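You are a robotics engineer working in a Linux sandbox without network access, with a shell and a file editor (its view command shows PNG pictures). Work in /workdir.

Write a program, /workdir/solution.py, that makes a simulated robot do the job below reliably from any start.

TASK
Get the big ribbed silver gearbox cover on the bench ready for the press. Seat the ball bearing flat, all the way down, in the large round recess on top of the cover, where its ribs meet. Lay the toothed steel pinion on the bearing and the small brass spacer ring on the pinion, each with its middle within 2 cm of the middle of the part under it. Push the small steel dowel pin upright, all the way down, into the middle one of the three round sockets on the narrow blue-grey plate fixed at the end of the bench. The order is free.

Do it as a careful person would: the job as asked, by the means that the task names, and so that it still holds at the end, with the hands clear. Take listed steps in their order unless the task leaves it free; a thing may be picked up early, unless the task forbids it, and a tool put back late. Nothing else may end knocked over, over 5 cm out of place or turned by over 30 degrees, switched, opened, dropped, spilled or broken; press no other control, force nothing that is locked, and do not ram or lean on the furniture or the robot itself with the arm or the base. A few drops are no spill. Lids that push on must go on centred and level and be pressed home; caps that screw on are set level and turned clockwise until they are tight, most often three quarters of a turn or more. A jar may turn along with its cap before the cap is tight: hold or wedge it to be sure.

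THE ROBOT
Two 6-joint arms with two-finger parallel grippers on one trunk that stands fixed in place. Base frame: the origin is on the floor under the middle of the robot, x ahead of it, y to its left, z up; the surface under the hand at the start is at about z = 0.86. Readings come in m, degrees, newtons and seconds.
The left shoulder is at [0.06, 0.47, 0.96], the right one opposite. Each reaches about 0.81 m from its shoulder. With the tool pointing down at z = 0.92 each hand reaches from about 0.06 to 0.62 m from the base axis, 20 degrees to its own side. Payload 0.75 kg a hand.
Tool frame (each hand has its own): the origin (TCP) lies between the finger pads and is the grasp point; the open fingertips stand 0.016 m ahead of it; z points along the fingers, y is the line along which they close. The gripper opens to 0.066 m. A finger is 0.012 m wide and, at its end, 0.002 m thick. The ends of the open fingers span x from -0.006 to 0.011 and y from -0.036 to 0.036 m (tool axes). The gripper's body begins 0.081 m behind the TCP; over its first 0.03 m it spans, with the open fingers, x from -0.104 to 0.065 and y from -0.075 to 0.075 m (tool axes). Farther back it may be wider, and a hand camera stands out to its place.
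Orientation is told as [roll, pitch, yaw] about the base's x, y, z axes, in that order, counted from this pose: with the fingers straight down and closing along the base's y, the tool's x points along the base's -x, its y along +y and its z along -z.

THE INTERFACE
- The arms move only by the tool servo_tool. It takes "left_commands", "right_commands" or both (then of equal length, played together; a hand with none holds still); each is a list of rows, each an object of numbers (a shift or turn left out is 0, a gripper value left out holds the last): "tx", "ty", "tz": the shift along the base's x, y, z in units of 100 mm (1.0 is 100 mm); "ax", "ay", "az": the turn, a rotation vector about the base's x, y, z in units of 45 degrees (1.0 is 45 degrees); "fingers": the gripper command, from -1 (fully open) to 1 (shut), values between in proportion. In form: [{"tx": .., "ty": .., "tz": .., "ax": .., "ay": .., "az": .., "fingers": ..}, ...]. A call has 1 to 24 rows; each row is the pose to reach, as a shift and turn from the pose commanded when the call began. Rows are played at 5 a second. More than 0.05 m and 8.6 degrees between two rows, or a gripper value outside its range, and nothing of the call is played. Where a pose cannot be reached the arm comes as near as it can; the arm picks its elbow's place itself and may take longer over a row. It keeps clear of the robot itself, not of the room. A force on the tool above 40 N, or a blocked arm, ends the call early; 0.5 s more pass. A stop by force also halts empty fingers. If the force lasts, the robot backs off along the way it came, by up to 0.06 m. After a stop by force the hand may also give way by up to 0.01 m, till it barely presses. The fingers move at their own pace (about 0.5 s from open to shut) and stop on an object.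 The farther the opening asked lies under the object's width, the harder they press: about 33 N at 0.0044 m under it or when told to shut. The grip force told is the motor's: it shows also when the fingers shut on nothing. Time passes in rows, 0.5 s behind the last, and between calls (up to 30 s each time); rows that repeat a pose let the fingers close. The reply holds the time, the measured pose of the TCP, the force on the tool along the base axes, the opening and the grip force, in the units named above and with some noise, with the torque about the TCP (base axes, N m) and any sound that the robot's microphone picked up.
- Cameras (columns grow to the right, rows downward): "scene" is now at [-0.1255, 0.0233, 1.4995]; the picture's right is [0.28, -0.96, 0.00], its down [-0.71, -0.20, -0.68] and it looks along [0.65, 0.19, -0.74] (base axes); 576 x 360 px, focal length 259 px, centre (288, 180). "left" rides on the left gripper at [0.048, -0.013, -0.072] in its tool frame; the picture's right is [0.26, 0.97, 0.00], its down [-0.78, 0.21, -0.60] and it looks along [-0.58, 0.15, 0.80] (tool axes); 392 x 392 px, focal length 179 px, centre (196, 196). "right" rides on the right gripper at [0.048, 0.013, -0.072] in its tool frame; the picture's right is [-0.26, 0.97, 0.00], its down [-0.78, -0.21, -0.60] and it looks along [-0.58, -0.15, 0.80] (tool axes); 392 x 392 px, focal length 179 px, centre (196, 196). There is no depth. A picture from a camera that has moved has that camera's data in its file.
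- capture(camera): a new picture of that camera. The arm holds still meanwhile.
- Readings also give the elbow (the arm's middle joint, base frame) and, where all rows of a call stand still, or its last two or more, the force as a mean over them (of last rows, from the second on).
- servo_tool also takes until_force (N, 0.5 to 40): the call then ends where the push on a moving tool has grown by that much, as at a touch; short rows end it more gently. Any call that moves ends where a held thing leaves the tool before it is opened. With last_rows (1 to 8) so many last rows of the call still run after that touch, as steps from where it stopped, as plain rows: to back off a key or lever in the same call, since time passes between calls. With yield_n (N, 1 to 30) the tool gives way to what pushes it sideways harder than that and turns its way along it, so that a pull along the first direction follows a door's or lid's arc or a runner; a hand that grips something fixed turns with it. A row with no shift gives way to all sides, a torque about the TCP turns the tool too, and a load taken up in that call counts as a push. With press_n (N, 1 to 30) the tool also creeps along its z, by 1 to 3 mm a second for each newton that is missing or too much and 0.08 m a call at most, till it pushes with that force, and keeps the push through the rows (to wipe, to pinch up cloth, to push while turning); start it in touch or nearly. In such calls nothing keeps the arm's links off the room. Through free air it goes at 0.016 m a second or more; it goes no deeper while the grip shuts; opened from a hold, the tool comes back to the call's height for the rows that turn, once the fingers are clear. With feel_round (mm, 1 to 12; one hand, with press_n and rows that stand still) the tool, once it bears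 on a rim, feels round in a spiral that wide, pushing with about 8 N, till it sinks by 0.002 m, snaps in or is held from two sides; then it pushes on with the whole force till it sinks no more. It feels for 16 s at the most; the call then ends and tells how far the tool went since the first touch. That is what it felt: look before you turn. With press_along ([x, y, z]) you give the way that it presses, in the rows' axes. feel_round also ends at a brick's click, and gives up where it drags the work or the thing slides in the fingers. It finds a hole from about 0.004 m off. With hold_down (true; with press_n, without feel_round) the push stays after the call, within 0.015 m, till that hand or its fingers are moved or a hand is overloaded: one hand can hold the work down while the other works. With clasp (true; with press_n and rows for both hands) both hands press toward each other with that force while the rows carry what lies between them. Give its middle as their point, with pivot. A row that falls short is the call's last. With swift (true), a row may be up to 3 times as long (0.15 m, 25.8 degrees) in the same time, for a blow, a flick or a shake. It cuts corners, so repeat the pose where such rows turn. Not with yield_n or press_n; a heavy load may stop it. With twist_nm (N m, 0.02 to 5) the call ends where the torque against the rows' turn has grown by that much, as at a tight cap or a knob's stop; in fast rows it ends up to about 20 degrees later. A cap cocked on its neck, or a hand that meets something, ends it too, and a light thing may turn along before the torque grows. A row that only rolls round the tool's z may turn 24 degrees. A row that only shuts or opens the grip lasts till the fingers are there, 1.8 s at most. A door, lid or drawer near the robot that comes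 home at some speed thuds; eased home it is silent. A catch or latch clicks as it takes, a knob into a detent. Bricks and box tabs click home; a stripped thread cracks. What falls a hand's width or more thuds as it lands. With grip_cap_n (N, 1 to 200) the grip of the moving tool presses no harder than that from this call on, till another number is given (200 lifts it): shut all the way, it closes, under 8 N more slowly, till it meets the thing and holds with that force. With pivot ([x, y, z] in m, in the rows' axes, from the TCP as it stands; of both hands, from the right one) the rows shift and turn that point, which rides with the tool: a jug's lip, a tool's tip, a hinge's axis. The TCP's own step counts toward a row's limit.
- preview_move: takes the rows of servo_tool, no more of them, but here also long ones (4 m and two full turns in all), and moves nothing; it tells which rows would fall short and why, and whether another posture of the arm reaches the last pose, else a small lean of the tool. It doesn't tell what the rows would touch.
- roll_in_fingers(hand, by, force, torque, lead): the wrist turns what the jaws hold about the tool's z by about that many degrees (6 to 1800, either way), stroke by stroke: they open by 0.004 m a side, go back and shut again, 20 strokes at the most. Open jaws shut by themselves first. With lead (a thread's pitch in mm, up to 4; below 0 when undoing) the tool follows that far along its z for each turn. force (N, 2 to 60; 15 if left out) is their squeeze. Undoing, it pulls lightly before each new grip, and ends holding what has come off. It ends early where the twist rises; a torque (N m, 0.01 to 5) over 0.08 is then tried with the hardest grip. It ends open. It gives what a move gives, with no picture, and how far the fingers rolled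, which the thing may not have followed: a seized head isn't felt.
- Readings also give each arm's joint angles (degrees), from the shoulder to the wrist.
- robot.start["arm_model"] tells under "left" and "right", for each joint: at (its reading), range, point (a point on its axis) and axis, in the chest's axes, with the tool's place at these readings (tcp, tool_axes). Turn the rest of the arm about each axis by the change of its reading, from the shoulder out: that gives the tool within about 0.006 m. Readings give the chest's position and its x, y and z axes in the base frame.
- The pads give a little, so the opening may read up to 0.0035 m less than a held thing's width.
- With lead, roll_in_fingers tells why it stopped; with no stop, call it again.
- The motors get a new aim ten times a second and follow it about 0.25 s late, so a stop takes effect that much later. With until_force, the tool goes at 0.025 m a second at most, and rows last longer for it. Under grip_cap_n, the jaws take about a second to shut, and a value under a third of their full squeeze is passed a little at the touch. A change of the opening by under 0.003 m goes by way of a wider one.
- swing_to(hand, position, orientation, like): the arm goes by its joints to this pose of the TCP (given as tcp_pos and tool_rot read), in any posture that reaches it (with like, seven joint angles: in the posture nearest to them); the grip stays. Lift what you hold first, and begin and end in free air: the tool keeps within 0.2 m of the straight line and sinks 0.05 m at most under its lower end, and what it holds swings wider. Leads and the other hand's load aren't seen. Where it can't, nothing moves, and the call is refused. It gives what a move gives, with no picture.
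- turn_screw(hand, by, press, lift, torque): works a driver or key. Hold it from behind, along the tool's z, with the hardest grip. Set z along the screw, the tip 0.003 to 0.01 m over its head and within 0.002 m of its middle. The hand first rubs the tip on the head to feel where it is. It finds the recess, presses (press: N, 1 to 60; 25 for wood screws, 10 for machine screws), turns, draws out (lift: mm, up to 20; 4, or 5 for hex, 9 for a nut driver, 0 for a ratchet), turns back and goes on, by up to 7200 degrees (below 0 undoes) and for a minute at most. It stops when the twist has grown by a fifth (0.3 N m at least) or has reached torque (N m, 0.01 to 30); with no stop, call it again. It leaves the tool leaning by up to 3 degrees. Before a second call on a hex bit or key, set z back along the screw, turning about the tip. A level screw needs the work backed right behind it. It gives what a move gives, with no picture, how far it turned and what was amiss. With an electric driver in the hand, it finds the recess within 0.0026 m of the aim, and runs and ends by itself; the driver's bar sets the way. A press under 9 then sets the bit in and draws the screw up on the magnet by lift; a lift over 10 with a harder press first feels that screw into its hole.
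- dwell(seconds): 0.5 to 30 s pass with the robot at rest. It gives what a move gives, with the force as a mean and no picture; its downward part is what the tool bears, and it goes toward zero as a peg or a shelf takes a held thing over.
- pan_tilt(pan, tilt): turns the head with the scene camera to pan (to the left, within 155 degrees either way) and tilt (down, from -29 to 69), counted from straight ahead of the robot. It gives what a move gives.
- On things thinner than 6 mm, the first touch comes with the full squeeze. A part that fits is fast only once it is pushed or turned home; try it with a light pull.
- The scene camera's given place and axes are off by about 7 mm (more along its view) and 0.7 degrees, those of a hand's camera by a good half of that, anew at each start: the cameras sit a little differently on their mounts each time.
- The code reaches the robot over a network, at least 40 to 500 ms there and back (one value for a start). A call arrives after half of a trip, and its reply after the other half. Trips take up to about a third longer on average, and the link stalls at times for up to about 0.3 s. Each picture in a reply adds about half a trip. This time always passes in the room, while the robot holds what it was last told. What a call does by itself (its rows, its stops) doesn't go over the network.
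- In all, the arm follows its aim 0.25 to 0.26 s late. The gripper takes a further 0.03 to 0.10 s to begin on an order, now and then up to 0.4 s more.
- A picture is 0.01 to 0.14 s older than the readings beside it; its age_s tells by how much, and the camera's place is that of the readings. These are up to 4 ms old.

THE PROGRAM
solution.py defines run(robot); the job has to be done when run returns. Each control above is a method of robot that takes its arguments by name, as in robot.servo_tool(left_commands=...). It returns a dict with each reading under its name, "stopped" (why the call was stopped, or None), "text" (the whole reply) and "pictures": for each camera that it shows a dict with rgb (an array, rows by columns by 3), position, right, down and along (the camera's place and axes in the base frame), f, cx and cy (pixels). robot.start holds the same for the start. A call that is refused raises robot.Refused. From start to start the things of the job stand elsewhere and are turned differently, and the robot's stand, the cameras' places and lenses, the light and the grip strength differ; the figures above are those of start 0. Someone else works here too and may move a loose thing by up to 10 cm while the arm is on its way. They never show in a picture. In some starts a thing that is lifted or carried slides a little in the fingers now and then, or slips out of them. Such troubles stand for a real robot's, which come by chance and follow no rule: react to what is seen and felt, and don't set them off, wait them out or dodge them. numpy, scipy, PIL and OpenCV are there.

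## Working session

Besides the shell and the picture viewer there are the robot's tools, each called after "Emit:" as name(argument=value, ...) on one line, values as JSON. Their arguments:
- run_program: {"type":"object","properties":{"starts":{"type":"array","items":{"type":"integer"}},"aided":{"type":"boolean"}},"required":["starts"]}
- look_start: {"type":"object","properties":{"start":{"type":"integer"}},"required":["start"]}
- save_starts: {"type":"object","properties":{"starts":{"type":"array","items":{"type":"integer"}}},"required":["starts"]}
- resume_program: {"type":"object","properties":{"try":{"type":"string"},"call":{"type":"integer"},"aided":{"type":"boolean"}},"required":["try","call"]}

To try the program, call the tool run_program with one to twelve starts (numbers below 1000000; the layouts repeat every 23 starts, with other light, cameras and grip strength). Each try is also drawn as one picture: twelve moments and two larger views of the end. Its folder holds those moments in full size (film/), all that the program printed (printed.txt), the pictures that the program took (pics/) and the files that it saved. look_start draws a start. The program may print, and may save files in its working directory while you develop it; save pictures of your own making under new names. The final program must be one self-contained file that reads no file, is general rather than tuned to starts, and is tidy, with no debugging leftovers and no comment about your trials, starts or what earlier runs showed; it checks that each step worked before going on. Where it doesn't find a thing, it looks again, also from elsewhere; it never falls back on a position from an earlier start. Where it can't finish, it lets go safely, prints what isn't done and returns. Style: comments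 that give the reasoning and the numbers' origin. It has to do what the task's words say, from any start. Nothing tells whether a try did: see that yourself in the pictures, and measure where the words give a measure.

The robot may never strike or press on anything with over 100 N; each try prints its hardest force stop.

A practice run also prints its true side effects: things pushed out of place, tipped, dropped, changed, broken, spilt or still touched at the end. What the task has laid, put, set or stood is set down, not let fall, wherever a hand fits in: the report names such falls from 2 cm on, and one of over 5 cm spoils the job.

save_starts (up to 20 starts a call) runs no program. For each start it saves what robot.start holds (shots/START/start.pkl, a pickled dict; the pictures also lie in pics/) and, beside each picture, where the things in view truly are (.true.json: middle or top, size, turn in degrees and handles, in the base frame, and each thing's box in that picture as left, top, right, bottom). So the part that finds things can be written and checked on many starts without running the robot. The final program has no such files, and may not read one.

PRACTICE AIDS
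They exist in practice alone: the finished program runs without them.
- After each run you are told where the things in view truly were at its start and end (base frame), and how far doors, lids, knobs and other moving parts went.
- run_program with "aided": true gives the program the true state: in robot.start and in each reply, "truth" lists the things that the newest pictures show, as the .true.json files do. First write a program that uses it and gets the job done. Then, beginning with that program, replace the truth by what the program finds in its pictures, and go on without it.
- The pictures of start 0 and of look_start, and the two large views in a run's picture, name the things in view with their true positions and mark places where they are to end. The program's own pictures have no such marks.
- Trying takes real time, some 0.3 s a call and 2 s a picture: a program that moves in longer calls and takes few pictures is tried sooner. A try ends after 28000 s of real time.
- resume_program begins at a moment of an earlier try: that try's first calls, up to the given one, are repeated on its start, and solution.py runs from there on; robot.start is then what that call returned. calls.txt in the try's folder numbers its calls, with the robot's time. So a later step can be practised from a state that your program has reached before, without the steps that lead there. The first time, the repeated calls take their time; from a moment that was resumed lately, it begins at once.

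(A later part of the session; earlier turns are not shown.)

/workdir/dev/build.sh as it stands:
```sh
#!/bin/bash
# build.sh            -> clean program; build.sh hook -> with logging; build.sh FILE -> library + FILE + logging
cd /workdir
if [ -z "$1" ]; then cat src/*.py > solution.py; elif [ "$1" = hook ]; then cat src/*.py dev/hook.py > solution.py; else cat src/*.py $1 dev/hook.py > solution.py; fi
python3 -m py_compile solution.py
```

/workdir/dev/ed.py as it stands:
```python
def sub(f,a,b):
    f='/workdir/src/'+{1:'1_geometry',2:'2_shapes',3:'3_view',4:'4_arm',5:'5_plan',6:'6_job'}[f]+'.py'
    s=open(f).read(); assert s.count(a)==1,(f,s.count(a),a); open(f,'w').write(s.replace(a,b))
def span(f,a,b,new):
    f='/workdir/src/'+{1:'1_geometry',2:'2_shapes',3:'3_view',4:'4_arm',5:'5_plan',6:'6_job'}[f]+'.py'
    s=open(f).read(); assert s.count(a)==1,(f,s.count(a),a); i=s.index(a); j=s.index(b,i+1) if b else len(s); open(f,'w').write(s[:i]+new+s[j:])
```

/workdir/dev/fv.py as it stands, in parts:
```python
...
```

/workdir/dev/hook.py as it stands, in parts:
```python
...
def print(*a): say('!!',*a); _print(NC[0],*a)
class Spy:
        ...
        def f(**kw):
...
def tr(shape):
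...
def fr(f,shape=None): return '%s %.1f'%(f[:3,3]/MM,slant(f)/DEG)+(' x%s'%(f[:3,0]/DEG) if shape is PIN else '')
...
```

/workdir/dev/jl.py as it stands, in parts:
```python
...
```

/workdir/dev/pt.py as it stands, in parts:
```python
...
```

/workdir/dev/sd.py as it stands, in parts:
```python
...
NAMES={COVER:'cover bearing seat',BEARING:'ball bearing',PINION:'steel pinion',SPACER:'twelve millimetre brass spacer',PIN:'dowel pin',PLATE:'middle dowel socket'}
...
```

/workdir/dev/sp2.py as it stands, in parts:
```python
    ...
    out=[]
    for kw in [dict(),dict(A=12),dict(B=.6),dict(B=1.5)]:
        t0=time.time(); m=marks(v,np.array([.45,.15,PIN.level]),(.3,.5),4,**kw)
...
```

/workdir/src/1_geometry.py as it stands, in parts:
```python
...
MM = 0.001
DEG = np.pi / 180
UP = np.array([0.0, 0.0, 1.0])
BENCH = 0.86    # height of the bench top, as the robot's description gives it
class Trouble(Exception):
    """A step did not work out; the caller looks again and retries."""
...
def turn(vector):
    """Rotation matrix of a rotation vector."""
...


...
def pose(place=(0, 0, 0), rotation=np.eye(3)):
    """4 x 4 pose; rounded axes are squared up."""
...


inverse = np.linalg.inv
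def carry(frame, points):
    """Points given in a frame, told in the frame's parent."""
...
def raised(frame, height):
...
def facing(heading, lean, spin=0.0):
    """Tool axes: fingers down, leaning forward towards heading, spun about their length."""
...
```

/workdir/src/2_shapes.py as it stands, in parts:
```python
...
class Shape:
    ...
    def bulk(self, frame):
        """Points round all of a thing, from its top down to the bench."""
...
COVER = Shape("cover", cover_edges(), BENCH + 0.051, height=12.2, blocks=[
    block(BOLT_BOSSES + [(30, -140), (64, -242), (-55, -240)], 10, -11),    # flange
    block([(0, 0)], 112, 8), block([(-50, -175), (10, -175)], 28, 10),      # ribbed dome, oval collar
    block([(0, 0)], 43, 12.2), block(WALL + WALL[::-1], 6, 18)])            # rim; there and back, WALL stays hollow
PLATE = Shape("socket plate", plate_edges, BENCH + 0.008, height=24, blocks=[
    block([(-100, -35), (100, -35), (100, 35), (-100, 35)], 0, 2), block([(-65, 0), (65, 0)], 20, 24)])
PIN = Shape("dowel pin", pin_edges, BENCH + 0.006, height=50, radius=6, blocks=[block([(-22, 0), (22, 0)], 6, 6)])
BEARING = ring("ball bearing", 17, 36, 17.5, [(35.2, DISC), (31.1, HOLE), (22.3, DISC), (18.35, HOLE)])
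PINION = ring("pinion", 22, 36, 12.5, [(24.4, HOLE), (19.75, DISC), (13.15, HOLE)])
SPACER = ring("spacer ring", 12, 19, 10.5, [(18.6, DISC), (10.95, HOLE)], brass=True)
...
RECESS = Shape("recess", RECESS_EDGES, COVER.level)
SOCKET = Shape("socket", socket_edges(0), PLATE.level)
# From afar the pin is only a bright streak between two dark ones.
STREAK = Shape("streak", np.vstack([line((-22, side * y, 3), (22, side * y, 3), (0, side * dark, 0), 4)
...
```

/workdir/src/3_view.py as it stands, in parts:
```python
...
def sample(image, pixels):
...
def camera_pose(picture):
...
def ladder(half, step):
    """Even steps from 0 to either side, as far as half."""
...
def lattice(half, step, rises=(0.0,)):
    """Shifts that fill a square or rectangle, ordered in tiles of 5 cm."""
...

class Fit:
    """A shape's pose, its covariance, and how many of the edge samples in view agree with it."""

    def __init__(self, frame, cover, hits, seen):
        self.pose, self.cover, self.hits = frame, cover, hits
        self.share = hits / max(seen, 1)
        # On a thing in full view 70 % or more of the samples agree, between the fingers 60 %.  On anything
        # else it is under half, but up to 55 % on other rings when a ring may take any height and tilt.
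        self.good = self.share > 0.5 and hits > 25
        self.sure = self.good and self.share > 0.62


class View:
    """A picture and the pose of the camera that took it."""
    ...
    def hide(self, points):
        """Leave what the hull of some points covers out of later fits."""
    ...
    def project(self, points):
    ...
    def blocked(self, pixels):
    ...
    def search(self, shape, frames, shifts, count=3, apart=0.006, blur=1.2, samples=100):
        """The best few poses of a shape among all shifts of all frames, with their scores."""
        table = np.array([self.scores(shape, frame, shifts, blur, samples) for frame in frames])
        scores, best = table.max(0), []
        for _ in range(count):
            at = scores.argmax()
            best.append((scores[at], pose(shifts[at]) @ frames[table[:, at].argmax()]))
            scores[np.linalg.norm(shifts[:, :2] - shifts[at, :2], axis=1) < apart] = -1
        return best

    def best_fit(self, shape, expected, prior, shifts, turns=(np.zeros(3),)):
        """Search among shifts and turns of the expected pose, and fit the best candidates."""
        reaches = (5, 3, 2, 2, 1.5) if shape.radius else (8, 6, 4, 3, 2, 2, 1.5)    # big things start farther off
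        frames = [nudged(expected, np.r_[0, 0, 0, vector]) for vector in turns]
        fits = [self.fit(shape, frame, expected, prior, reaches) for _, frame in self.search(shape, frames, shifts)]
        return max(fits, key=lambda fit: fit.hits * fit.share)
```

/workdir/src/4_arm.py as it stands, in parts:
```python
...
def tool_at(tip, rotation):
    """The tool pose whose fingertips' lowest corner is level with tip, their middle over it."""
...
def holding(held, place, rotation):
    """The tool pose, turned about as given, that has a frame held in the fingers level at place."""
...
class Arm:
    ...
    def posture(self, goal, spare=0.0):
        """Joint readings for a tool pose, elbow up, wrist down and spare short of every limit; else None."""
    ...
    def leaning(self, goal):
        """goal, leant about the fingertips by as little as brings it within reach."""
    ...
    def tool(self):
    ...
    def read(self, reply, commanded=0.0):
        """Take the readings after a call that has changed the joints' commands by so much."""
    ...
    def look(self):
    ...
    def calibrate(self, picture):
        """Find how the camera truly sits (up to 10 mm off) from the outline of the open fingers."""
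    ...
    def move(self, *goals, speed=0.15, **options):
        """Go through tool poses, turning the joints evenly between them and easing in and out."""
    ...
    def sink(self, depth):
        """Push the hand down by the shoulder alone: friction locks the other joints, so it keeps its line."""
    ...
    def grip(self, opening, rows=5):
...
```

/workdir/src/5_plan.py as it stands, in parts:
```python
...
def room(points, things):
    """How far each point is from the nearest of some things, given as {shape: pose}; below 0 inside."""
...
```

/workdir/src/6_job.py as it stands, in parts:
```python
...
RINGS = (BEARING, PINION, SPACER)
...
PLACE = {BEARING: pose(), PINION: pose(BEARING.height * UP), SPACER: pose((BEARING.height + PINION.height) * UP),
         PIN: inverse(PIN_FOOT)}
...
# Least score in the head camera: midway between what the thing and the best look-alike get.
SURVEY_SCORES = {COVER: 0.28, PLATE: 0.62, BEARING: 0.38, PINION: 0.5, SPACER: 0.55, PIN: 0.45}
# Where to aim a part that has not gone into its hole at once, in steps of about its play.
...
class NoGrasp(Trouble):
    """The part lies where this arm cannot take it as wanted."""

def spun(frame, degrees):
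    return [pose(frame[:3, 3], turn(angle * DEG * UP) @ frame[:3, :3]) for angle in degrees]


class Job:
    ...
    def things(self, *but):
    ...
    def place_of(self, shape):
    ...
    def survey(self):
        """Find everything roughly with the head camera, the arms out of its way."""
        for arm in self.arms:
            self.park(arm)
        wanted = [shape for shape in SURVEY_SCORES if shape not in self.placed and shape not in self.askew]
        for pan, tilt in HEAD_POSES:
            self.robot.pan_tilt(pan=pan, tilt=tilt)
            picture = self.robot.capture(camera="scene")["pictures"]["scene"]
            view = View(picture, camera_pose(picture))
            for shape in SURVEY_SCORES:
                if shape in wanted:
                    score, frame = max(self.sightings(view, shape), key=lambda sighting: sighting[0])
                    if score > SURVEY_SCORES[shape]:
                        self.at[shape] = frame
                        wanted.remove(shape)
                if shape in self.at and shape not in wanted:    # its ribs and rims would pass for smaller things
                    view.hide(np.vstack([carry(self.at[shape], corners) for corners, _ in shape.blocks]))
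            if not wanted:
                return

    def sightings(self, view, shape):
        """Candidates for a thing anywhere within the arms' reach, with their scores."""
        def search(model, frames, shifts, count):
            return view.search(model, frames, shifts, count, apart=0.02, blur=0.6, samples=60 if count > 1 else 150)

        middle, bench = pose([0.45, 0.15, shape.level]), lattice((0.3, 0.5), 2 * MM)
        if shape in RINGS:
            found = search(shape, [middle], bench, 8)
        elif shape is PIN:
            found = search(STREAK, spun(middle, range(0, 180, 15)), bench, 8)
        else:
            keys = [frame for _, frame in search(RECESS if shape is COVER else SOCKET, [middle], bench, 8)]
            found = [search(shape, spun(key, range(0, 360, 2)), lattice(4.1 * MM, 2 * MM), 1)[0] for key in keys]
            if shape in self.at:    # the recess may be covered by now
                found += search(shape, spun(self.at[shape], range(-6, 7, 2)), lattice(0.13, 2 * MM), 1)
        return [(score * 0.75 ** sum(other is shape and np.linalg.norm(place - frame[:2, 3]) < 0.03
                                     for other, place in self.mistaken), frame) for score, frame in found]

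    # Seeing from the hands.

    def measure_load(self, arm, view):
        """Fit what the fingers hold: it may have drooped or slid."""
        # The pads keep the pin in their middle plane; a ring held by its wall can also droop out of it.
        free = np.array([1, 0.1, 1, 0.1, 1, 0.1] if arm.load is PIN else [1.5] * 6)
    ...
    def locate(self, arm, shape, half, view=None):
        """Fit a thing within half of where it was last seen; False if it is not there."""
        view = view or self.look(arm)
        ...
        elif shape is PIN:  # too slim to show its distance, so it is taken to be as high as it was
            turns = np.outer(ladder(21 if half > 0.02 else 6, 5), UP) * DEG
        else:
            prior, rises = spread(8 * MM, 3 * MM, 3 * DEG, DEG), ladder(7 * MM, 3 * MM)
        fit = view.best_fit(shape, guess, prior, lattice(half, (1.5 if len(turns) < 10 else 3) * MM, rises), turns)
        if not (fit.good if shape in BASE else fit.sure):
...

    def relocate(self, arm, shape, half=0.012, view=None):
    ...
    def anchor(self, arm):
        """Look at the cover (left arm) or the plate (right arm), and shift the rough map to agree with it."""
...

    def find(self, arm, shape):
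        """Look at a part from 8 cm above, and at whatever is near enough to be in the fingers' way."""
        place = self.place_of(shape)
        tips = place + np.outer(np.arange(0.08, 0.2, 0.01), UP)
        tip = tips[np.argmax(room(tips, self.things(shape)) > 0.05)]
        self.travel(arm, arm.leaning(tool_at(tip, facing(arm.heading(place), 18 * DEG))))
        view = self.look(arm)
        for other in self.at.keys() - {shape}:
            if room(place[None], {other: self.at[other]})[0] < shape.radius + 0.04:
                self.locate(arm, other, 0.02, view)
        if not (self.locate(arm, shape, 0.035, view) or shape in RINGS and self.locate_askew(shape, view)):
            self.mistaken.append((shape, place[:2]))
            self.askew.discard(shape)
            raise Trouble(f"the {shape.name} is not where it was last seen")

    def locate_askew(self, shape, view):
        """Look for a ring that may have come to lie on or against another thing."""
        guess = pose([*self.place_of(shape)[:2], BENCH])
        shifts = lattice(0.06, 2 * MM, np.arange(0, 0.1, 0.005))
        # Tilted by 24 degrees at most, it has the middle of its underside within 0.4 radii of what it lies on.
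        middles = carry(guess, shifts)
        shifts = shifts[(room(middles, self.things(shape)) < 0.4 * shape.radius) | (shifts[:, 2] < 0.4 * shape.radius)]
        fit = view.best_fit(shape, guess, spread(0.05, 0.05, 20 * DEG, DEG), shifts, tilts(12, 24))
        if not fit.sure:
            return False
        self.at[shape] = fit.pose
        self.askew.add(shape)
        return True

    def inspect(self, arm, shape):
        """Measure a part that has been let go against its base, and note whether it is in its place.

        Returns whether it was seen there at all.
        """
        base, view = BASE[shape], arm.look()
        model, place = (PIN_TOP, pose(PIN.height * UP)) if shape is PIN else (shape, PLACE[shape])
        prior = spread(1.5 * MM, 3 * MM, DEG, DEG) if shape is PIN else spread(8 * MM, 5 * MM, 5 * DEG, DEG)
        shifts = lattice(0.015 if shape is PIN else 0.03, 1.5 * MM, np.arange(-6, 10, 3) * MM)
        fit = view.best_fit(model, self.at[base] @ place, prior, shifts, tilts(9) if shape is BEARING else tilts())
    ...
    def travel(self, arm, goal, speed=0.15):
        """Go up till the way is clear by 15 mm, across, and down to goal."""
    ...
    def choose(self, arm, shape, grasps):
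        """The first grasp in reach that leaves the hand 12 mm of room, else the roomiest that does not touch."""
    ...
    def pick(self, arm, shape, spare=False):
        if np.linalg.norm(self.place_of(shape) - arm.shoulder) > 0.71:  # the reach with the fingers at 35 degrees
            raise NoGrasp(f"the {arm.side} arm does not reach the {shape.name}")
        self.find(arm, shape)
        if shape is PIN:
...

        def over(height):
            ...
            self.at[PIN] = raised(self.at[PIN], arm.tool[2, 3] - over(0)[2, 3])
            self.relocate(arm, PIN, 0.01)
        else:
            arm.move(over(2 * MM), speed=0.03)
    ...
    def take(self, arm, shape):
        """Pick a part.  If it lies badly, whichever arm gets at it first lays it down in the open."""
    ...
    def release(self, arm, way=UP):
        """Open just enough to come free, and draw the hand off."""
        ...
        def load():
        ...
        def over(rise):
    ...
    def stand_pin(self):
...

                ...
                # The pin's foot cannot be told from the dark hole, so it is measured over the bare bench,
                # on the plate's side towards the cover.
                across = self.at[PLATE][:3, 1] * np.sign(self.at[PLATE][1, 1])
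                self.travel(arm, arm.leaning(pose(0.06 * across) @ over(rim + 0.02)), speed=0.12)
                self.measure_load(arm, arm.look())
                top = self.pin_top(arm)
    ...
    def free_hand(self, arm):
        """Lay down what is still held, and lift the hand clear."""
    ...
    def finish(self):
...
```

```bash
cd /workdir/dev; sed -i 's/for kw in \[dict(),dict(A=12),dict(B=.6),dict(B=1.5)\]/for kw in [dict(A=12,B=1.5),dict(A=12,B=2),dict(A=12,B=3),dict(A=20,B=3)]/' sp2.py; python3 sp2.py | cut -c1-130
```

```text
014_start10 | -90.0 | 0 | 0.90/0.35 [51 60] | 0.87/0.34 [51 60] | 0.83/0.31 [51 60] | 0.86/0.29 [51 60] | 0.90
014_start11 | -90.0 | 0 | 0.80/0.39 [49 61] | 0.77/0.38 [49 61] | 0.72/0.35 [49 61] | 0.74/0.30 [49 61] | 0.89
014_start12 | -90.0 | 0 | 0.89/0.58 [48 52] | 0.86/0.54 [48 52] | 0.81/0.48 [48 52] | 0.84/0.47 [48 52] | 0.97
014_start13 | -90.0 | 170 | 0.68/0.52 [42 46] | 0.64/0.48 [42 46] | 0.55/0.40 [42 46] | 0.56/0.40 [42 46] | 0.94
014_start14 | -90.0 | 0 | 0.78/0.46 [ 63 -29] | 0.77/0.35 [ 63 -29] | 0.75/0.30 [62 62] | 0.69/0.21 [ 63 -29] | 0.93
014_start15 | -90.0 | 0 | 0.80/0.36 [ 65 -31] | 0.77/0.32 [63 62] | 0.69/0.31 [63 62] | 0.76/0.20 [63 62] | 0.93
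014_start4 | -90.0 | 0 | 0.62/0.52 [47 52] | 0.62/0.45 [47 52] | 0.60/0.32 [47 52] | 0.55/0.33 [47 52] | 0.90
014_start5 | -90.0 | 0 | 0.81/0.32 [43 59] | 0.79/0.23 [50 63] | 0.76/0.21 [50 63] | 0.75/0.16 [ 32 -17] | 0.88
014_start6 | -90.0 | 0 | 0.80/0.43 [ 74 -25] | 0.76/0.33 [49 62] | 0.69/0.32 [49 62] | 0.74/0.26 [49 62] | 0.88
014_start7 | -90.0 | 0 | 0.88/0.46 [41 46] | 0.87/0.34 [44 47] | 0.86/0.32 [46 57] | 0.77/0.24 [46 57] | 0.90
014_start8 | -90.0 | 0 | 0.79/0.40 [ 69 -32] | 0.77/0.29 [ 69 -32] | 0.74/0.26 [ 45 -25] | 0.70/0.21 [ 46 -25] | 0.87
014_start9 | -90.0 | 0 | 0.65/0.41 [50 53] | 0.60/0.31 [50 53] | 0.52/0.27 [52 63] | 0.58/0.19 [52 63] | 0.89
015_start2 | -90.0 | 0 | 0.84/0.37 [48 58] | 0.81/0.35 [48 58] | 0.76/0.32 [48 58] | 0.78/0.28 [48 58] | 0.84
016_start2 | 81.0 | 10 | 0.53/0.35 [48 58] | 0.50/0.35 [48 58] | 0.47/0.33 [48 58] | 0.47/0.28 [48 58] | 0.85
017_start0 | -90.0 | 0 | 0.81/0.43 [48 51] | 0.81/0.35 [48 51] | 0.80/0.33 [50 60] | 0.75/0.26 [50 60] | 0.89
017_start7 | 79.0 | 0 | 0.71/0.39 [ 73 -29] | 0.70/0.29 [46 56] | 0.68/0.28 [46 56] | 0.60/0.21 [46 57] | 0.85
021_start3 | -90.0 | 0 | 0.79/0.41 [48 58] | 0.76/0.29 [48 58] | 0.69/0.22 [ 32 -11] | 0.74/0.17 [ 29 -12] | 0.85
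021_start3 | -70.0 | 20 | 0.77/0.37 [ 63 -28] | 0.74/0.28 [ 63 -28] | 0.69/0.24 [ 35 -19] | 0.70/0.17 [ 35 -19] | 0.87
021_start3 | -71.0 | 20 | 0.75/0.33 [47 58] | 0.70/0.25 [ 38 -19] | 0.60/0.22 [ 38 -19] | 0.67/0.18 [ 38 -19] | 0.86
025_start1 | -90.0 | 0 | 0.69/0.35 [41 54] | 0.63/0.32 [61 61] | 0.53/0.31 [61 61] | 0.62/0.20 [48 60] | 0.86
025_start1 | -79.0 | 10 | 0.82/0.36 [41 52] | 0.80/0.29 [48 60] | 0.77/0.28 [61 61] | 0.79/0.20 [48 60] | 0.88
025_start2 | 60.0 | 160 | 0.76/0.35 [48 58] | 0.73/0.34 [48 58] | 0.67/0.33 [48 58] | 0.68/0.28 [48 58] | 0.88
```

```bash
cd /workdir/dev; python3 - <<'E'
from ed import *
span(2,'# From afar the pin is only a bright streak',None,'')
s=open('/workdir/src/2_shapes.py').read().rstrip('\n')+'\n\n\n'; open('/workdir/src/2_shapes.py','w').write(s)
sub(3,'''    def best_fit(self, shape''','''    def dashes(self, middle, half, count):
        """The best few poses of a pin-sized mark on bare bench, with their scores (1 at best).

        From afar the pin shows no steady edges: its shine depends on the light and on how it is turned.
        """
        x, y = np.meshgrid(*(ladder(h, 2 * MM) for h in half))
        points = middle + np.dstack([x, y, 0 * x])
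        pixels = self.project(points)
        plan = sample(self.grey, pixels)    # the bench as from straight above
        plain = cv2.medianBlur(np.clip(plan, 0, 255).astype(np.uint8), 25)
        marked = np.clip((np.abs(plan - plain) - 6) / 16, 0, 1)     # the picture's grain stays under 6
        marked[plain < 100] = 1
        marked[self.blocked(pixels.reshape(-1, 2)).reshape(x.shape)] = 0
        square = np.dstack(np.meshgrid(*[ladder(50, 2)] * 2))
        angles, table = np.arange(0, 180, 10) * DEG, []
        for angle in angles:
            # Both halves of the pin have to be marked, and nothing beside it or beyond its ends.
            boxes = [(np.abs(square @ turn(angle * UP)[:2, :2] - np.multiply(place, side)) < size).all(2)
                     for place, size in [((12, 0), (12, 7)), ((0, 20), (25, 5)), ((40, 0), (6, 14))] for side in (1, -1)]
            means = [cv2.filter2D(marked, -1, box / box.sum(), borderType=cv2.BORDER_REPLICATE) for box in boxes]
            table.append(np.min(means[:2], 0) - 2.5 * np.max(means[2:], 0))
        table, points = np.reshape(table, (len(angles), -1)), points.reshape(-1, 3)
        return best_poses(table, [pose(rotation=turn(angle * UP)) for angle in angles], points, count, 0.03)

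    def best_fit(self, shape''')
span(3,'''        table = np.array([self.scores(shape, frame''','''    def dashes''','''        table = np.array([self.scores(shape, frame, shifts, blur, samples) for frame in frames])
        return best_poses(table, frames, shifts, count, apart)

''')
sub(3,'''class Fit:''','''def best_poses(table, frames, shifts, count, apart):
    """The highest peaks in a table of scores (frames by shifts), each with its pose."""
    scores, best = table.max(0), []
    for _ in range(count):
        at = scores.argmax()
        best.append((scores[at], pose(shifts[at]) @ frames[table[:, at].argmax()]))
        scores[np.linalg.norm(shifts[:, :2] - shifts[at, :2], axis=1) < apart] = -np.inf
    return best


class Fit:''')
sub(6,'SPACER: 0.55, PIN: 0.45}','SPACER: 0.55, PIN: 0.35}')
span(6,'''                    score, frame = max(self.sightings(view, shape)''','''            if not wanted''','''                    # A place where a close look has found nothing counts for less; the two looks differ by up to 6 cm.
                    places = np.reshape([place for other, place in self.mistaken if other is shape], (-1, 2))
                    score, frame = max(((score * 0.75 ** (np.hypot(*(places - frame[:2, 3]).T) < 0.06).sum(), frame)
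                                        for score, frame in self.sightings(view, shape)), key=first)
                    if score > SURVEY_SCORES[shape]:
                        self.at[shape] = frame
                        wanted.remove(shape)
                if shape in self.at and shape not in wanted:    # its ribs and rims would pass for smaller things
                    view.hide(shape.bulk(self.at[shape]))
''')
span(6,'''        if shape in RINGS:
            found = search(shape, [middle], bench, 8)''','''    # Seeing from the hands''','''        if shape in RINGS:
            return search(shape, [middle], bench, 8)
        if shape is PIN:    # it comes lying on the right and stays in that arm's half
            return view.dashes(np.array([0.45, 0, shape.level]), (0.3, 0.35), 8)
        keys = [frame for _, frame in search(RECESS if shape is COVER else SOCKET, [middle], bench, 8)]
        found = [search(shape, spun(key, range(0, 360, 2)), lattice(4.1 * MM, 2 * MM), 1)[0] for key in keys]
        if shape in self.at:    # the recess may be covered by now
            found += search(shape, spun(self.at[shape], range(-6, 7, 2)), lattice(0.13, 2 * MM), 1)
        return found

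''')
sub(6,'''def spun(frame''','''def first(pair):
    return pair[0]


def spun(frame''')
sub(6,'ladder(21 if half > 0.02 else 6, 5)','ladder(31 if half > 0.02 else 6, 5)')
sub(6,'len(turns) < 10','len(turns) < 14')
span(6,'''    def find(self, arm, shape):''','''    def locate_askew''','''    def find(self, arm, shape):
        """Look at a part from 8 cm above, and at whatever is near enough to be in the fingers' way."""
        for again in (False, True):
            if again:
                self.look_round(arm, shape)
            place = self.place_of(shape)
            if np.linalg.norm(place - arm.shoulder) > 0.71:     # the reach with the fingers at 35 degrees
                raise NoGrasp(f"the {arm.side} arm does not reach the {shape.name}")
            tips = place + np.outer(np.arange(0.08, 0.2, 0.01), UP)
            tip = tips[np.argmax(room(tips, self.things(shape)) > 0.05)]
            self.travel(arm, arm.leaning(tool_at(tip, facing(arm.heading(place), 18 * DEG))))
            view = self.look(arm)
            for other in self.at.keys() - {shape}:
                if room(place[None], {other: self.at[other]})[0] < shape.radius + 0.04:
                    self.locate(arm, other, 0.02, view)
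            if self.locate(arm, shape, 0.035, view) or shape in RINGS and self.locate_askew(shape, view):
                return
            self.mistaken.append((shape, place[:2]))
            self.askew.discard(shape)
        raise Trouble(f"the {shape.name} is not where it was last seen")

    def look_round(self, arm, shape):
        """Search the bench round a part's last place, from higher up and from two sides."""
        place, found = self.place_of(shape), []
        heading = arm.heading(place)
        for side in (1, -1):
            tip = [*(place + turn(heading * UP) @ [-0.06, 0.06 * side, 0])[:2], BENCH + 0.17]
            self.travel(arm, arm.leaning(tool_at(tip, facing(heading, -10 * DEG))))
            view = arm.look()
            for other, frame in self.things(shape).items():
                view.hide(other.bulk(frame))
            found += self.sightings(view, shape)
        score, frame = max(found, key=first)
        if score < SURVEY_SCORES[shape]:
            raise Trouble(f"the {shape.name} is not seen from the {arm.side} hand")
        self.at[shape] = frame

''')
sub(6,'''        if np.linalg.norm(self.place_of(shape) - arm.shoulder) > 0.71:  # the reach with the fingers at 35 degrees
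            raise NoGrasp(f"the {arm.side} arm does not reach the {shape.name}")
        self.find(arm, shape)''','''        self.find(arm, shape)''')
E
cat > sp3.py <<'E'
from sd import *
d=pickle.load(open('sd.pkl','rb'))
seen=set()
for r,i,p,t in d:
    if 'dowel pin' not in t: continue
    T=t['dowel pin']; key=(r.split('_')[1],T['yaw']//10)
    if T['tilt']<80 or key in seen: continue
    seen.add(key)
    v=View(p,camera_pose(p)); j=Job.__new__(Job); j.at={}; j.mistaken=[]; out=[]; t0=time.time()
    for sh in SURVEY_SCORES:
        tt=t.get(NAMES[sh])
        if sh in RINGS and (not tt or tt['centre'][2]>.9): continue
        S=sorted(j.sightings(v,sh),key=first)[::-1]; c=np.array(tt.get('centre',tt.get('top'))) if tt else S[0][1][:3,3]
        e=[np.hypot(*(f[:2,3]-c[:2])) for s,f in S]
        out.append('%s %.2f/%.2f %2.0f'%(sh.name[:3],S[0][0],max([s for (s,f),x in zip(S,e) if x>.04]+[0]),e[0]/MM)); v.hide(sh.bulk(S[0][1]))
    print(r[4:],*out,'%.0fs'%(time.time()-t0),sep='|')
E
python3 sp3.py
```

```text
start10|cov 0.51/0.18 14|soc 0.82/0.57 11|bal 0.60/0.18 13|pin 0.63/0.39 14|spa 0.81/0.30 10|dow 0.87/0.21  9|4s
start11|cov 0.54/0.14 10|soc 0.81/0.58  8|bal 0.53/0.21 11|pin 0.68/0.37 13|spa 0.78/0.25 11|dow 0.76/0.23  9|4s
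start12|cov 0.64/0.15  6|soc 0.85/0.58 10|bal 0.74/0.24  4|pin 0.79/0.44  7|spa 0.82/0.26  7|dow 0.86/0.22 11|5s
start13|cov 0.55/0.14 14|soc 0.82/0.53 25|bal 0.70/0.22 10|pin 0.81/0.27  7|spa 0.83/0.28  9|dow 0.59/0.30 24|5s
start14|cov 0.52/0.15 12|soc 0.83/0.55 20|bal 0.67/0.23  6|pin 0.79/0.37  6|spa 0.73/0.28  8|dow 0.73/0.27 11|5s
start15|cov 0.57/0.15  0|soc 0.83/0.59  4|bal 0.69/0.17  2|pin 0.75/0.42  2|spa 0.84/0.30  5|dow 0.76/0.21  2|5s
start4|cov 0.51/0.16 15|soc 0.81/0.53 20|bal 0.69/0.24  9|pin 0.80/0.34 10|spa 0.78/0.27 12|dow 0.58/0.13 11|5s
start5|cov 0.51/0.14  6|soc 0.82/0.56  7|bal 0.67/0.16  8|pin 0.74/0.37  8|spa 0.77/0.27  9|dow 0.77/0.19  6|4s
start6|cov 0.55/0.17  9|soc 0.82/0.58 10|bal 0.67/0.19  6|pin 0.70/0.43  9|spa 0.82/0.33  7|dow 0.75/0.19  5|4s
start7|cov 0.54/0.16  8|soc 0.77/0.52 10|bal 0.62/0.18  9|pin 0.75/0.37 10|spa 0.78/0.29 10|dow 0.82/0.20 11|4s
start8|cov 0.48/0.14 20|soc 0.77/0.58 22|bal 0.71/0.15 16|pin 0.63/0.39 16|spa 0.81/0.31 15|dow 0.75/0.24 15|4s
start9|cov 0.40/0.17 20|soc 0.77/0.59 16|bal 0.76/0.18 14|pin 0.79/0.45 16|spa 0.84/0.29  9|dow 0.59/0.17 17|4s
start2|cov 0.34/0.15 26|soc 0.82/0.52 27|bal 0.57/0.25 18|pin 0.67/0.32 22|spa 0.71/0.27 18|dow 0.79/0.22 17|4s
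start2|cov 0.34/0.16 26|soc 0.82/0.52 27|bal 0.57/0.26 18|pin 0.68/0.36 22|spa 0.71/0.27 18|dow 0.49/0.20 11|4s
start0|cov 0.52/0.14 16|soc 0.79/0.54 22|bal 0.68/0.25 14|pin 0.71/0.41 10|spa 0.78/0.26 16|dow 0.79/0.15 12|5s
start7|cov 0.54/0.16  8|soc 0.78/0.52 10|bal 0.60/0.19  9|pin 0.74/0.35 10|spa 0.78/0.25 10|dow 0.65/0.18  8|5s
start3|cov 0.51/0.16  8|soc 0.84/0.57 14|bal 0.65/0.18  9|pin 0.68/0.38  9|spa 0.81/0.31 10|dow 0.75/0.21 12|5s
start3|cov 0.50/0.14  8|soc 0.84/0.57 14|pin 0.66/0.39  9|spa 0.81/0.29 10|dow 0.72/0.21 13|4s
start3|cov 0.50/0.14  8|soc 0.84/0.56 14|pin 0.67/0.41  9|spa 0.80/0.30 11|dow 0.68/0.22 13|4s
start1|cov 0.52/0.16 12|soc 0.85/0.57 12|bal 0.78/0.22  6|pin 0.76/0.37  9|spa 0.85/0.28  5|dow 0.63/0.23 11|5s
start1|cov 0.52/0.16 10|soc 0.85/0.57 12|bal 0.65/0.22  5|pin 0.76/0.39 11|spa 0.85/0.28  5|dow 0.80/0.21  9|5s
start2|cov 0.31/0.14 24|soc 0.80/0.53 27|dow 0.70/0.17 17|3s
```

```bash
cd /workdir/dev; python3 - <<'E'
from ed import *
sub(6,'COVER: 0.28, PLATE: 0.62, BEARING: 0.38, PINION: 0.5,','COVER: 0.24, PLATE: 0.66, BEARING: 0.38, PINION: 0.52,')
E
cat > rm.py <<'E'
from pt import *
n=sys.argv[1]
class Rb: start=pickle.load(open('/workdir/shots/%s/start.pkl'%n,'rb'))
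j=Job(Rb)
tj=json.load(open(glob.glob('/workdir/shots/%s/pics/*scene.true.json'%n)[0])); tj=tj if isinstance(tj,list) else tj['things']
T={t['name']:np.array(t.get('centre',t.get('top'))) for t in tj}
s=T['cover bearing seat']; k=T['middle dowel socket']; print(s,k)
j.at={COVER:pose([*s[:2],COVER.level]),PLATE:pose([*k[:2],PLATE.level])}
for dx in np.arange(.16,-.31,-.06):
    row=[]
    for dy in np.arange(-.14,-.47,-.055):
        c=''
        for yaw in range(0,180,30):
            f=pose([s[0]+dx,s[1]+dy,PIN.level],turn(yaw*DEG*UP)); j.at[PIN]=f
            if room(carry(f,[[-.022,0,0],[0,0,0],[.022,0,0]]),j.things(PIN)).min()<.006: c+='#'; continue
            for ch,arm,g in (('.',j.right,pin_grasps),('r',j.right,spare_pin_grasps),('l',j.left,spare_pin_grasps)):
                if np.linalg.norm(f[:3,3]-arm.shoulder)>.71: continue
                try: j.choose(arm,PIN,list(g())); c+=ch; break
                except NoGrasp: pass
            else: c+='X'
        row.append(c)
    print('%5.2f'%dx,*row,flush=True)
E
timeout 550 python3 rm.py 3 & timeout 550 python3 rm.py 7 > /tmp/o7; wait; cat /tmp/o7
```

```text
[0.57 0.27 0.91] [ 0.63 -0.1   0.87]
 0.16 XXXXXX XXXXXX XXXXXX XXXXXX ###### XXX###
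 0.10 XXXX#X XXXXXX XXXXXX XXXXXX ###### X#####
 0.04 ###### ###### ###### XXXXXX ###### X#####
-0.02 ###### ###### ###### ..XrXX ###### r#####
-0.08 ###### ###### #####r ....rr ...... ......
-0.14 ###### ####r# .....r ...... ...... ......
-0.20 r...rr .....r .....r ...... ...... ......
-0.26 r....r .....r ...... ...... ...... ......
[0.52 0.17 0.91] [ 0.58 -0.2   0.87]
 0.16 XXXXXX XXXXXX XXXXXX XXXXXX ###### X..###
 0.10 XXXX#X XXXXXX XX.XXX .XXXXX ###### r#####
 0.04 ###### ###### ###### .rrrXr ###### r#####
-0.02 ###### ###### ###### ..rrrr ###### r#####
-0.08 ###### ###### #####r ...... ...... ......
-0.14 ###### ####r# ...... ...... ...... .r....
-0.20 .....r ...... ...... ...... ...... ......
-0.26 ...... ...... ...... ..r... ..r... ......
```

```bash
cd /workdir/dev; python3 - <<'E'
from ed import *
sub(6,'''                # on the plate's side towards the cover.
                across = self.at[PLATE][:3, 1] * np.sign(self.at[PLATE][1, 1])
                self.travel(arm, arm.leaning(pose(0.06 * across) @ over(rim + 0.02)), speed=0.12)
''','''                # off the plate's near left corner.
                self.travel(arm, arm.leaning(pose([-0.1, 0.06, 0]) @ over(rim + 0.02)), speed=0.12)
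''')
E
cat > p1.py <<'E'

def run(robot):
    j=Job(robot)
    for a in j.arms: a.calibrate(robot.start["pictures"][a.side])
    j.survey(); arm=j.right
    j.anchor(j.left)
    for sh,d in ((BEARING,[.02,.09,0]),(SPACER,[-.03,-.09,0]),(PINION,[.06,-.07,0])):
        j.at[sh]=pose(d)@j.at[sh]
        try: j.find(j.left,sh); print('found',sh.name,fr(j.at[sh]),tr(sh))
        except Trouble as t: print(t)
    for n,(dx,dy,yaw) in enumerate([(-.16,-.3,90),(-.04,-.305,100),(-.2,-.16,150)]):
        try:
            j.free_hand(arm)
            j.anchor(arm)
            if n==0: j.at[PIN]=pose([-.06,-.07,0])@j.at[PIN]
            j.pick(arm,PIN,spare=True)
            s=j.place_of(COVER)
            goals=[f@inverse(arm.held) for f in spun(pose([s[0]+dx,s[1]+dy,PIN.level+.015]),[yaw,yaw+180])]
            goals=[g for g in goals if arm.posture(g,2*DEG) is not None]
            if not goals: print('no goal'); continue
            j.travel(arm,goals[0]); arm.sink((arm.tool@arm.held)[2,3]-PIN.level+.01); j.release(arm)
            j.survey(); print('head',fr(j.at[PIN],PIN),tr(PIN),TRUTH['dowel pin']['yaw'])
            j.anchor(arm); j.take(arm,PIN); print('taken')
        except Trouble as t: print(t); j.free_hand(arm); j.survey()
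    j.finish()
E
./build.sh dev/p1.py
```

```text
(no output)
```

Emit:
run_program(starts=[7,3], aided=true)

```text
start 7: the program ran to its end; ended at 330 s after 134 calls; force stops 0; side effects: none; picture: runs/031_start7/film.png
truly, at the start (base frame, m): ball bearing middle [0.291, 0.13, 0.868], turned -8.0 degrees; cover bearing seat top [0.52, 0.17, 0.911], turned -44.0 degrees; steel pinion middle [0.274, 0.264, 0.871], turned 34.0 degrees; twelve millimetre brass spacer middle [0.246, -0.074, 0.866], turned 150.0 degrees; dowel pin middle [0.395, -0.11, 0.866], turned -90.0 degrees; middle dowel socket top [0.58, -0.2, 0.868], turned -90.0 degrees; gearbox cover middle [0.525, 0.121, 0.895], turned -90.0 degrees; upper bench drawer middle [0.389, 0.097, 0.713], slid to 0.0 (shut 0.0, open 0.38)
truly, at the end (base frame, m): ball bearing middle [0.291, 0.13, 0.868], turned -8.0 degrees; cover bearing seat top [0.52, 0.17, 0.911], turned -44.0 degrees; steel pinion middle [0.274, 0.264, 0.871], turned 34.0 degrees; twelve millimetre brass spacer middle [0.246, -0.074, 0.866], turned 150.0 degrees; dowel pin middle [0.331, -0.067, 0.866], turned -163.0 degrees; middle dowel socket top [0.58, -0.2, 0.868], turned -90.0 degrees; sponge middle [0.4, 0.5, 0.876]; gauge plunger middle [0.7, 0.53, 1.006], slid to -0.0 (shut 0.0, open 0.035)
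truly, parts that move: upper bench drawer slides from 0 (shut) to 380 (open) mm: 0 at the start, 0 to 0 on the way, 0 at the end; gauge plunger slides from 0 (shut) to 35 (open) mm: -0 at the start, -0 to -0 on the way, -0 at the end; lower bench drawer slides from 0 (shut) to 380 (open) mm: 0 at the start, 0 to 0 on the way, 0 at the end
14 found ball bearing [294.3 133.7 859.7] 0.0 T[0.291, 0.13, 0.868]/0
22 found spacer ring [250.6 -69.  859.8] 0.0 T[0.246, -0.074, 0.866]/0
30 found pinion [275.5 268.1 860.1] 0.0 T[0.274, 0.264, 0.871]/0
67 head [ 364. -120.  866.] 0.0 x[ 0.  57.3  0. ] T[0.364, -0.13, 0.866]/90 0.0
87 taken
107 the dowel pin is not where it was
128 the dowel pin is not where it was
134 not done: ball bearing, pinion, spacer ring, dowel pin
calls 134 t 330 cpu 60

start 3: the program ran to its end; ended at 392 s after 155 calls; force stops 0; side effects: none; picture: runs/031_start3/film.png
truly, at the start (base frame, m): ball bearing middle [0.327, 0.259, 0.868], turned 85.0 degrees; cover bearing seat top [0.57, 0.27, 0.911], turned -44.0 degrees; steel pinion middle [0.349, 0.402, 0.871], turned -180.0 degrees; twelve millimetre brass spacer middle [0.359, 0.133, 0.866], turned 136.0 degrees; dowel pin middle [0.445, -0.01, 0.866], turned -90.0 degrees; middle dowel socket top [0.63, -0.1, 0.868], turned -90.0 degrees; gearbox cover middle [0.575, 0.221, 0.895], turned -90.0 degrees; upper bench drawer middle [0.439, 0.197, 0.713], slid to 0.0 (shut 0.0, open 0.38)
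truly, at the end (base frame, m): ball bearing middle [0.327, 0.259, 0.868], turned 85.0 degrees; cover bearing seat top [0.57, 0.27, 0.911], turned -44.0 degrees; steel pinion middle [0.349, 0.402, 0.871], turned -180.0 degrees; twelve millimetre brass spacer middle [0.359, 0.133, 0.866], turned 136.0 degrees; dowel pin middle [0.345, 0.003, 0.866], turned -70.0 degrees; middle dowel socket top [0.63, -0.1, 0.868], turned -90.0 degrees; sponge middle [0.45, 0.6, 0.876]
truly, parts that move: upper bench drawer slides from 0 (shut) to 380 (open) mm: 0 at the start, 0 to 0 on the way, 0 at the end; gauge plunger slides from 0 (shut) to 35 (open) mm: -0 at the start, -0 to -0 on the way, -0 at the end; lower bench drawer slides from 0 (shut) to 380 (open) mm: 0 at the start, 0 to 0 on the way, 0 at the end
14 found ball bearing [329.8 260.2 859.7] 0.1 T[0.327, 0.259, 0.868]/0
22 found spacer ring [361.6 134.6 859.8] 0.0 T[0.359, 0.133, 0.866]/0
30 found pinion [351.7 404.4 859.7] 0.1 T[0.349, 0.402, 0.871]/0
69 head [404. -32. 866.] 0.0 x[ 0.  57.3  0. ] T[0.418, -0.037, 0.866]/90 1.0
89 taken
118 no goal
146 no goal
155 not done: ball bearing, pinion, spacer ring, dowel pin
calls 155 t 392 cpu 48
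```

```bash
cd /workdir; sed -n '/^ 6[0-9] /,$p' runs/031_start7/trace.txt | cut -c1-190 | head -70
```

```text
 60    sink 24.7 -> 14.2 [-5.8, -6.4, 12.0]
 67 survey cover [526. 176.] socket [ 577. -190.] ball b [298. 136.] pinion [282. 270.] spacer [248. -64.] dowel  [ 364. -120.]
 67 !! head [ 364. -120.  866.] 0.0 x[ 0.  57.3  0. ] T[0.364, -0.13, 0.866]/90 0.0
 70    fit socket plate 0.99/367 [ 573.5 -191.9  869.5] 0.4 d [-3.5 -2.2  1.5  0.3 -0.2  0.7] T[0.58, -0.2, 0.868]/None
 73    fit socket plate 0.96/352 [ 571.5 -195.8  867.6] 0.3 d [-0.2 -2.7 -0.4 -0.3  0.  -0.6] T[0.58, -0.2, 0.868]/None
 73 anchor right [ 0.  -0.8  0.8  2.7  0.3 -4.9] sd [1.5 1.1 1.6 0.4 0.6 0.8]
 75    fit dowel pin 0.90/81 [ 355.3 -129.8  866. ] 0.0 x[-0.2 57.3 -0. ] d [-3.5 -5.6 -0.  -0.  -0.   0.2] T[0.364, -0.13, 0.866]/90
 75 grasp dowel pin 0 room 43
 79    fit dowel pin 0.92/83 [ 354.4 -133.6  866. ] 0.0 x[-0.8 57.3  0. ] d [-0.8 -3.7 -0.   0.   0.   0.6] T[0.364, -0.13, 0.866]/90
 81    trim 2 left [-0.7 -0.8 -0.4  0.6 -0.1 -1. ]
 82    sink 26.4 -> 20.2 [-6.4, -3.2, 6.6]
 84    fit dowel pin 0.86/77 [ 354.8 -133.4  865.7] 0.1 x[-1.1 57.3  0.1] d [ 0.3  0.2 -0.   0.   0.   0.3] T[0.364, -0.13, 0.866]/90
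 85    grip w 10.5 tip [ 351.7 -146.4  864.1]
 87 !! taken
 88    grip w 10.5 tip [ 352.9 -145.8  901.3]
 91    sink 22.8 -> 13.7 [-5.9, -9.0, 9.2]
 98    fit socket plate 0.99/368 [ 572.1 -191.9  868.4] 0.2 d [ 0.2  2.1  0.4  0.2 -0.1  0.5] T[0.58, -0.2, 0.868]/None
101    fit socket plate 0.98/359 [ 571.1 -194.4  867.6] 0.2 d [-0.3 -1.9 -0.4 -0.2  0.1 -0.5] T[0.58, -0.2, 0.868]/None
101 anchor right [ 0.  -0.8  0.8  2.8  0.2 -5.2] sd [1.5 1.  1.5 0.4 0.6 0.6]
103    fit dowel pin 0.94/85 [298.1   1.8 866. ] 1.7 x[-11.9  56.1  -0.9] d [-1.3  4.  -0.  -0.  -0.  -0.5] T[0.308, 0.002, 0.866]/90
103 grasp dowel pin 0 room 33
107    fit dowel pin 0.00/0 [290.6   0.9 866. ] 1.7 x[-12.2  56.   -0.9] d [-7.5 -1.  -0.  -0.  -0.   0.3] T[0.331, -0.067, 0.866]/90
107 !! the dowel pin is not where it was
112 survey cover [526. 176.] socket [ 577. -190.] ball b [298. 136.] pinion [282. 270.] spacer [248. -64.] dowel  [330. -60.]
115    fit socket plate 0.99/368 [ 571.5 -192.   868.4] 0.2 d [-5.9 -2.4  0.4  0.1 -0.1  0.4] T[0.58, -0.2, 0.868]/None
118    fit socket plate 0.98/359 [ 570.9 -193.4  867.6] 0.1 d [-0.3 -1.  -0.4 -0.1  0.  -0.3] T[0.58, -0.2, 0.868]/None
118 anchor right [ 0.  -0.8  0.9  2.9  0.2 -5.3] sd [1.6 1.  1.4 0.4 0.5 0.6]
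120    fit dowel pin 0.90/81 [321.1 -66.7 866. ] 0.0 x[-16.7  54.8  -0. ] d [-2.5 -3.4 -0.  -0.  -0.   7. ] T[0.331, -0.067, 0.866]/90
120 grasp dowel pin 0 room 29
124    fit dowel pin 0.79/71 [322.4 -66.3 866. ] 0.0 x[-16.7  54.8  -0. ] d [ 1.2  0.4 -0.  -0.  -0.  -0. ] T[0.331, -0.067, 0.866]/90
125    trim 1 left [ 0.4 -0.8 -1.1 -0.2 -0.3 -0.3]
126    sink 27.1 -> 19.7 [-4.5, -7.3, 7.1]
128    fit dowel pin 0.36/25 [330.9 -58.  866.3] 0.0 x[-13.8  55.6  -0. ] d [ 8.5  8.3  0.   0.   0.  -3.1] T[0.331, -0.067, 0.866]/90
128 !! the dowel pin is not where it was
134 survey cover [526. 176.] socket [ 578. -190.] ball b [298. 136.] pinion [282. 270.] spacer [248. -64.] dowel  [330. -62.]
134 !! not done: ball bearing, pinion, spacer ring, dowel pin
```

```bash
cd /workdir; python3 dev/fv.py runs/031_start7 84d,120d,124d,128d 100 2 2
```

```text
(no output)
```

View /workdir/v/a.png

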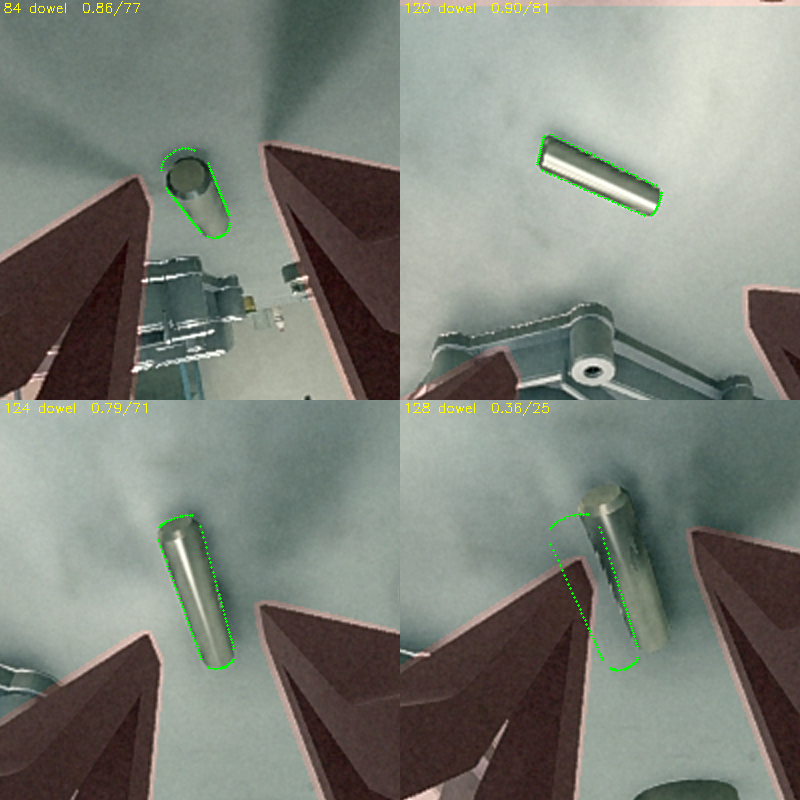

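```bash
cd /workdir/dev; python3 - <<'E'
from ed import *
sub(6,'''            self.relocate(arm, PIN, 0.01)
''','''            self.locate(arm, PIN, 0.01)     # faint in the hand's shadow; if it is missed, the grip will tell
''')
E
cat > p2.py <<'E'

import random
_lower=Job.lower; DONE=set()
def lower(self,arm,shape):
    if shape in DONE: return _lower(self,arm,shape)
    DONE.add(shape)
    rnd=random.Random(int(self.robot.start['right_tcp_pos'][0]*1e5)+RINGS.index(shape))
    r={BEARING:rnd.choice([.003,.02,.07]),PINION:rnd.choice([.02,.035,.08]),SPACER:rnd.choice([.018,.03,.07])}[shape]; a=rnd.uniform(0,6.28)
    print('TEST drop',shape.name,r,round(a,1))
    nominal = facing(arm.heading(self.place_of(COVER)), 20 * DEG)
    level=max(PLACE[shape][2,3],.019)
    p=self.place_of(COVER)+[r*np.cos(a),r*np.sin(a),level]
    self.travel(arm, arm.leaning(holding(arm.held,p+.018*UP,nominal)), speed=0.12)
    arm.move(arm.leaning(holding(arm.held,p+.006*UP,nominal)),speed=.04)
    arm.grip(arm.opening+.014)
    raise Trouble('test slip')
Job.lower=lower
_fh=Job.free_hand
def fh(self,arm):
    if arm.load and arm.opening>{BEARING:.028,PINION:.034,SPACER:.043,PIN:1}[arm.load]:
        arm.move(arm.leaning(raised(arm.tool,.04)),speed=.05)
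    _fh(self,arm)
Job.free_hand=fh
Job.stand_pin=lambda self: self.placed.__setitem__(PIN,PLACE[PIN])
E
./build.sh dev/p2.py
```

```text
(no output)
```

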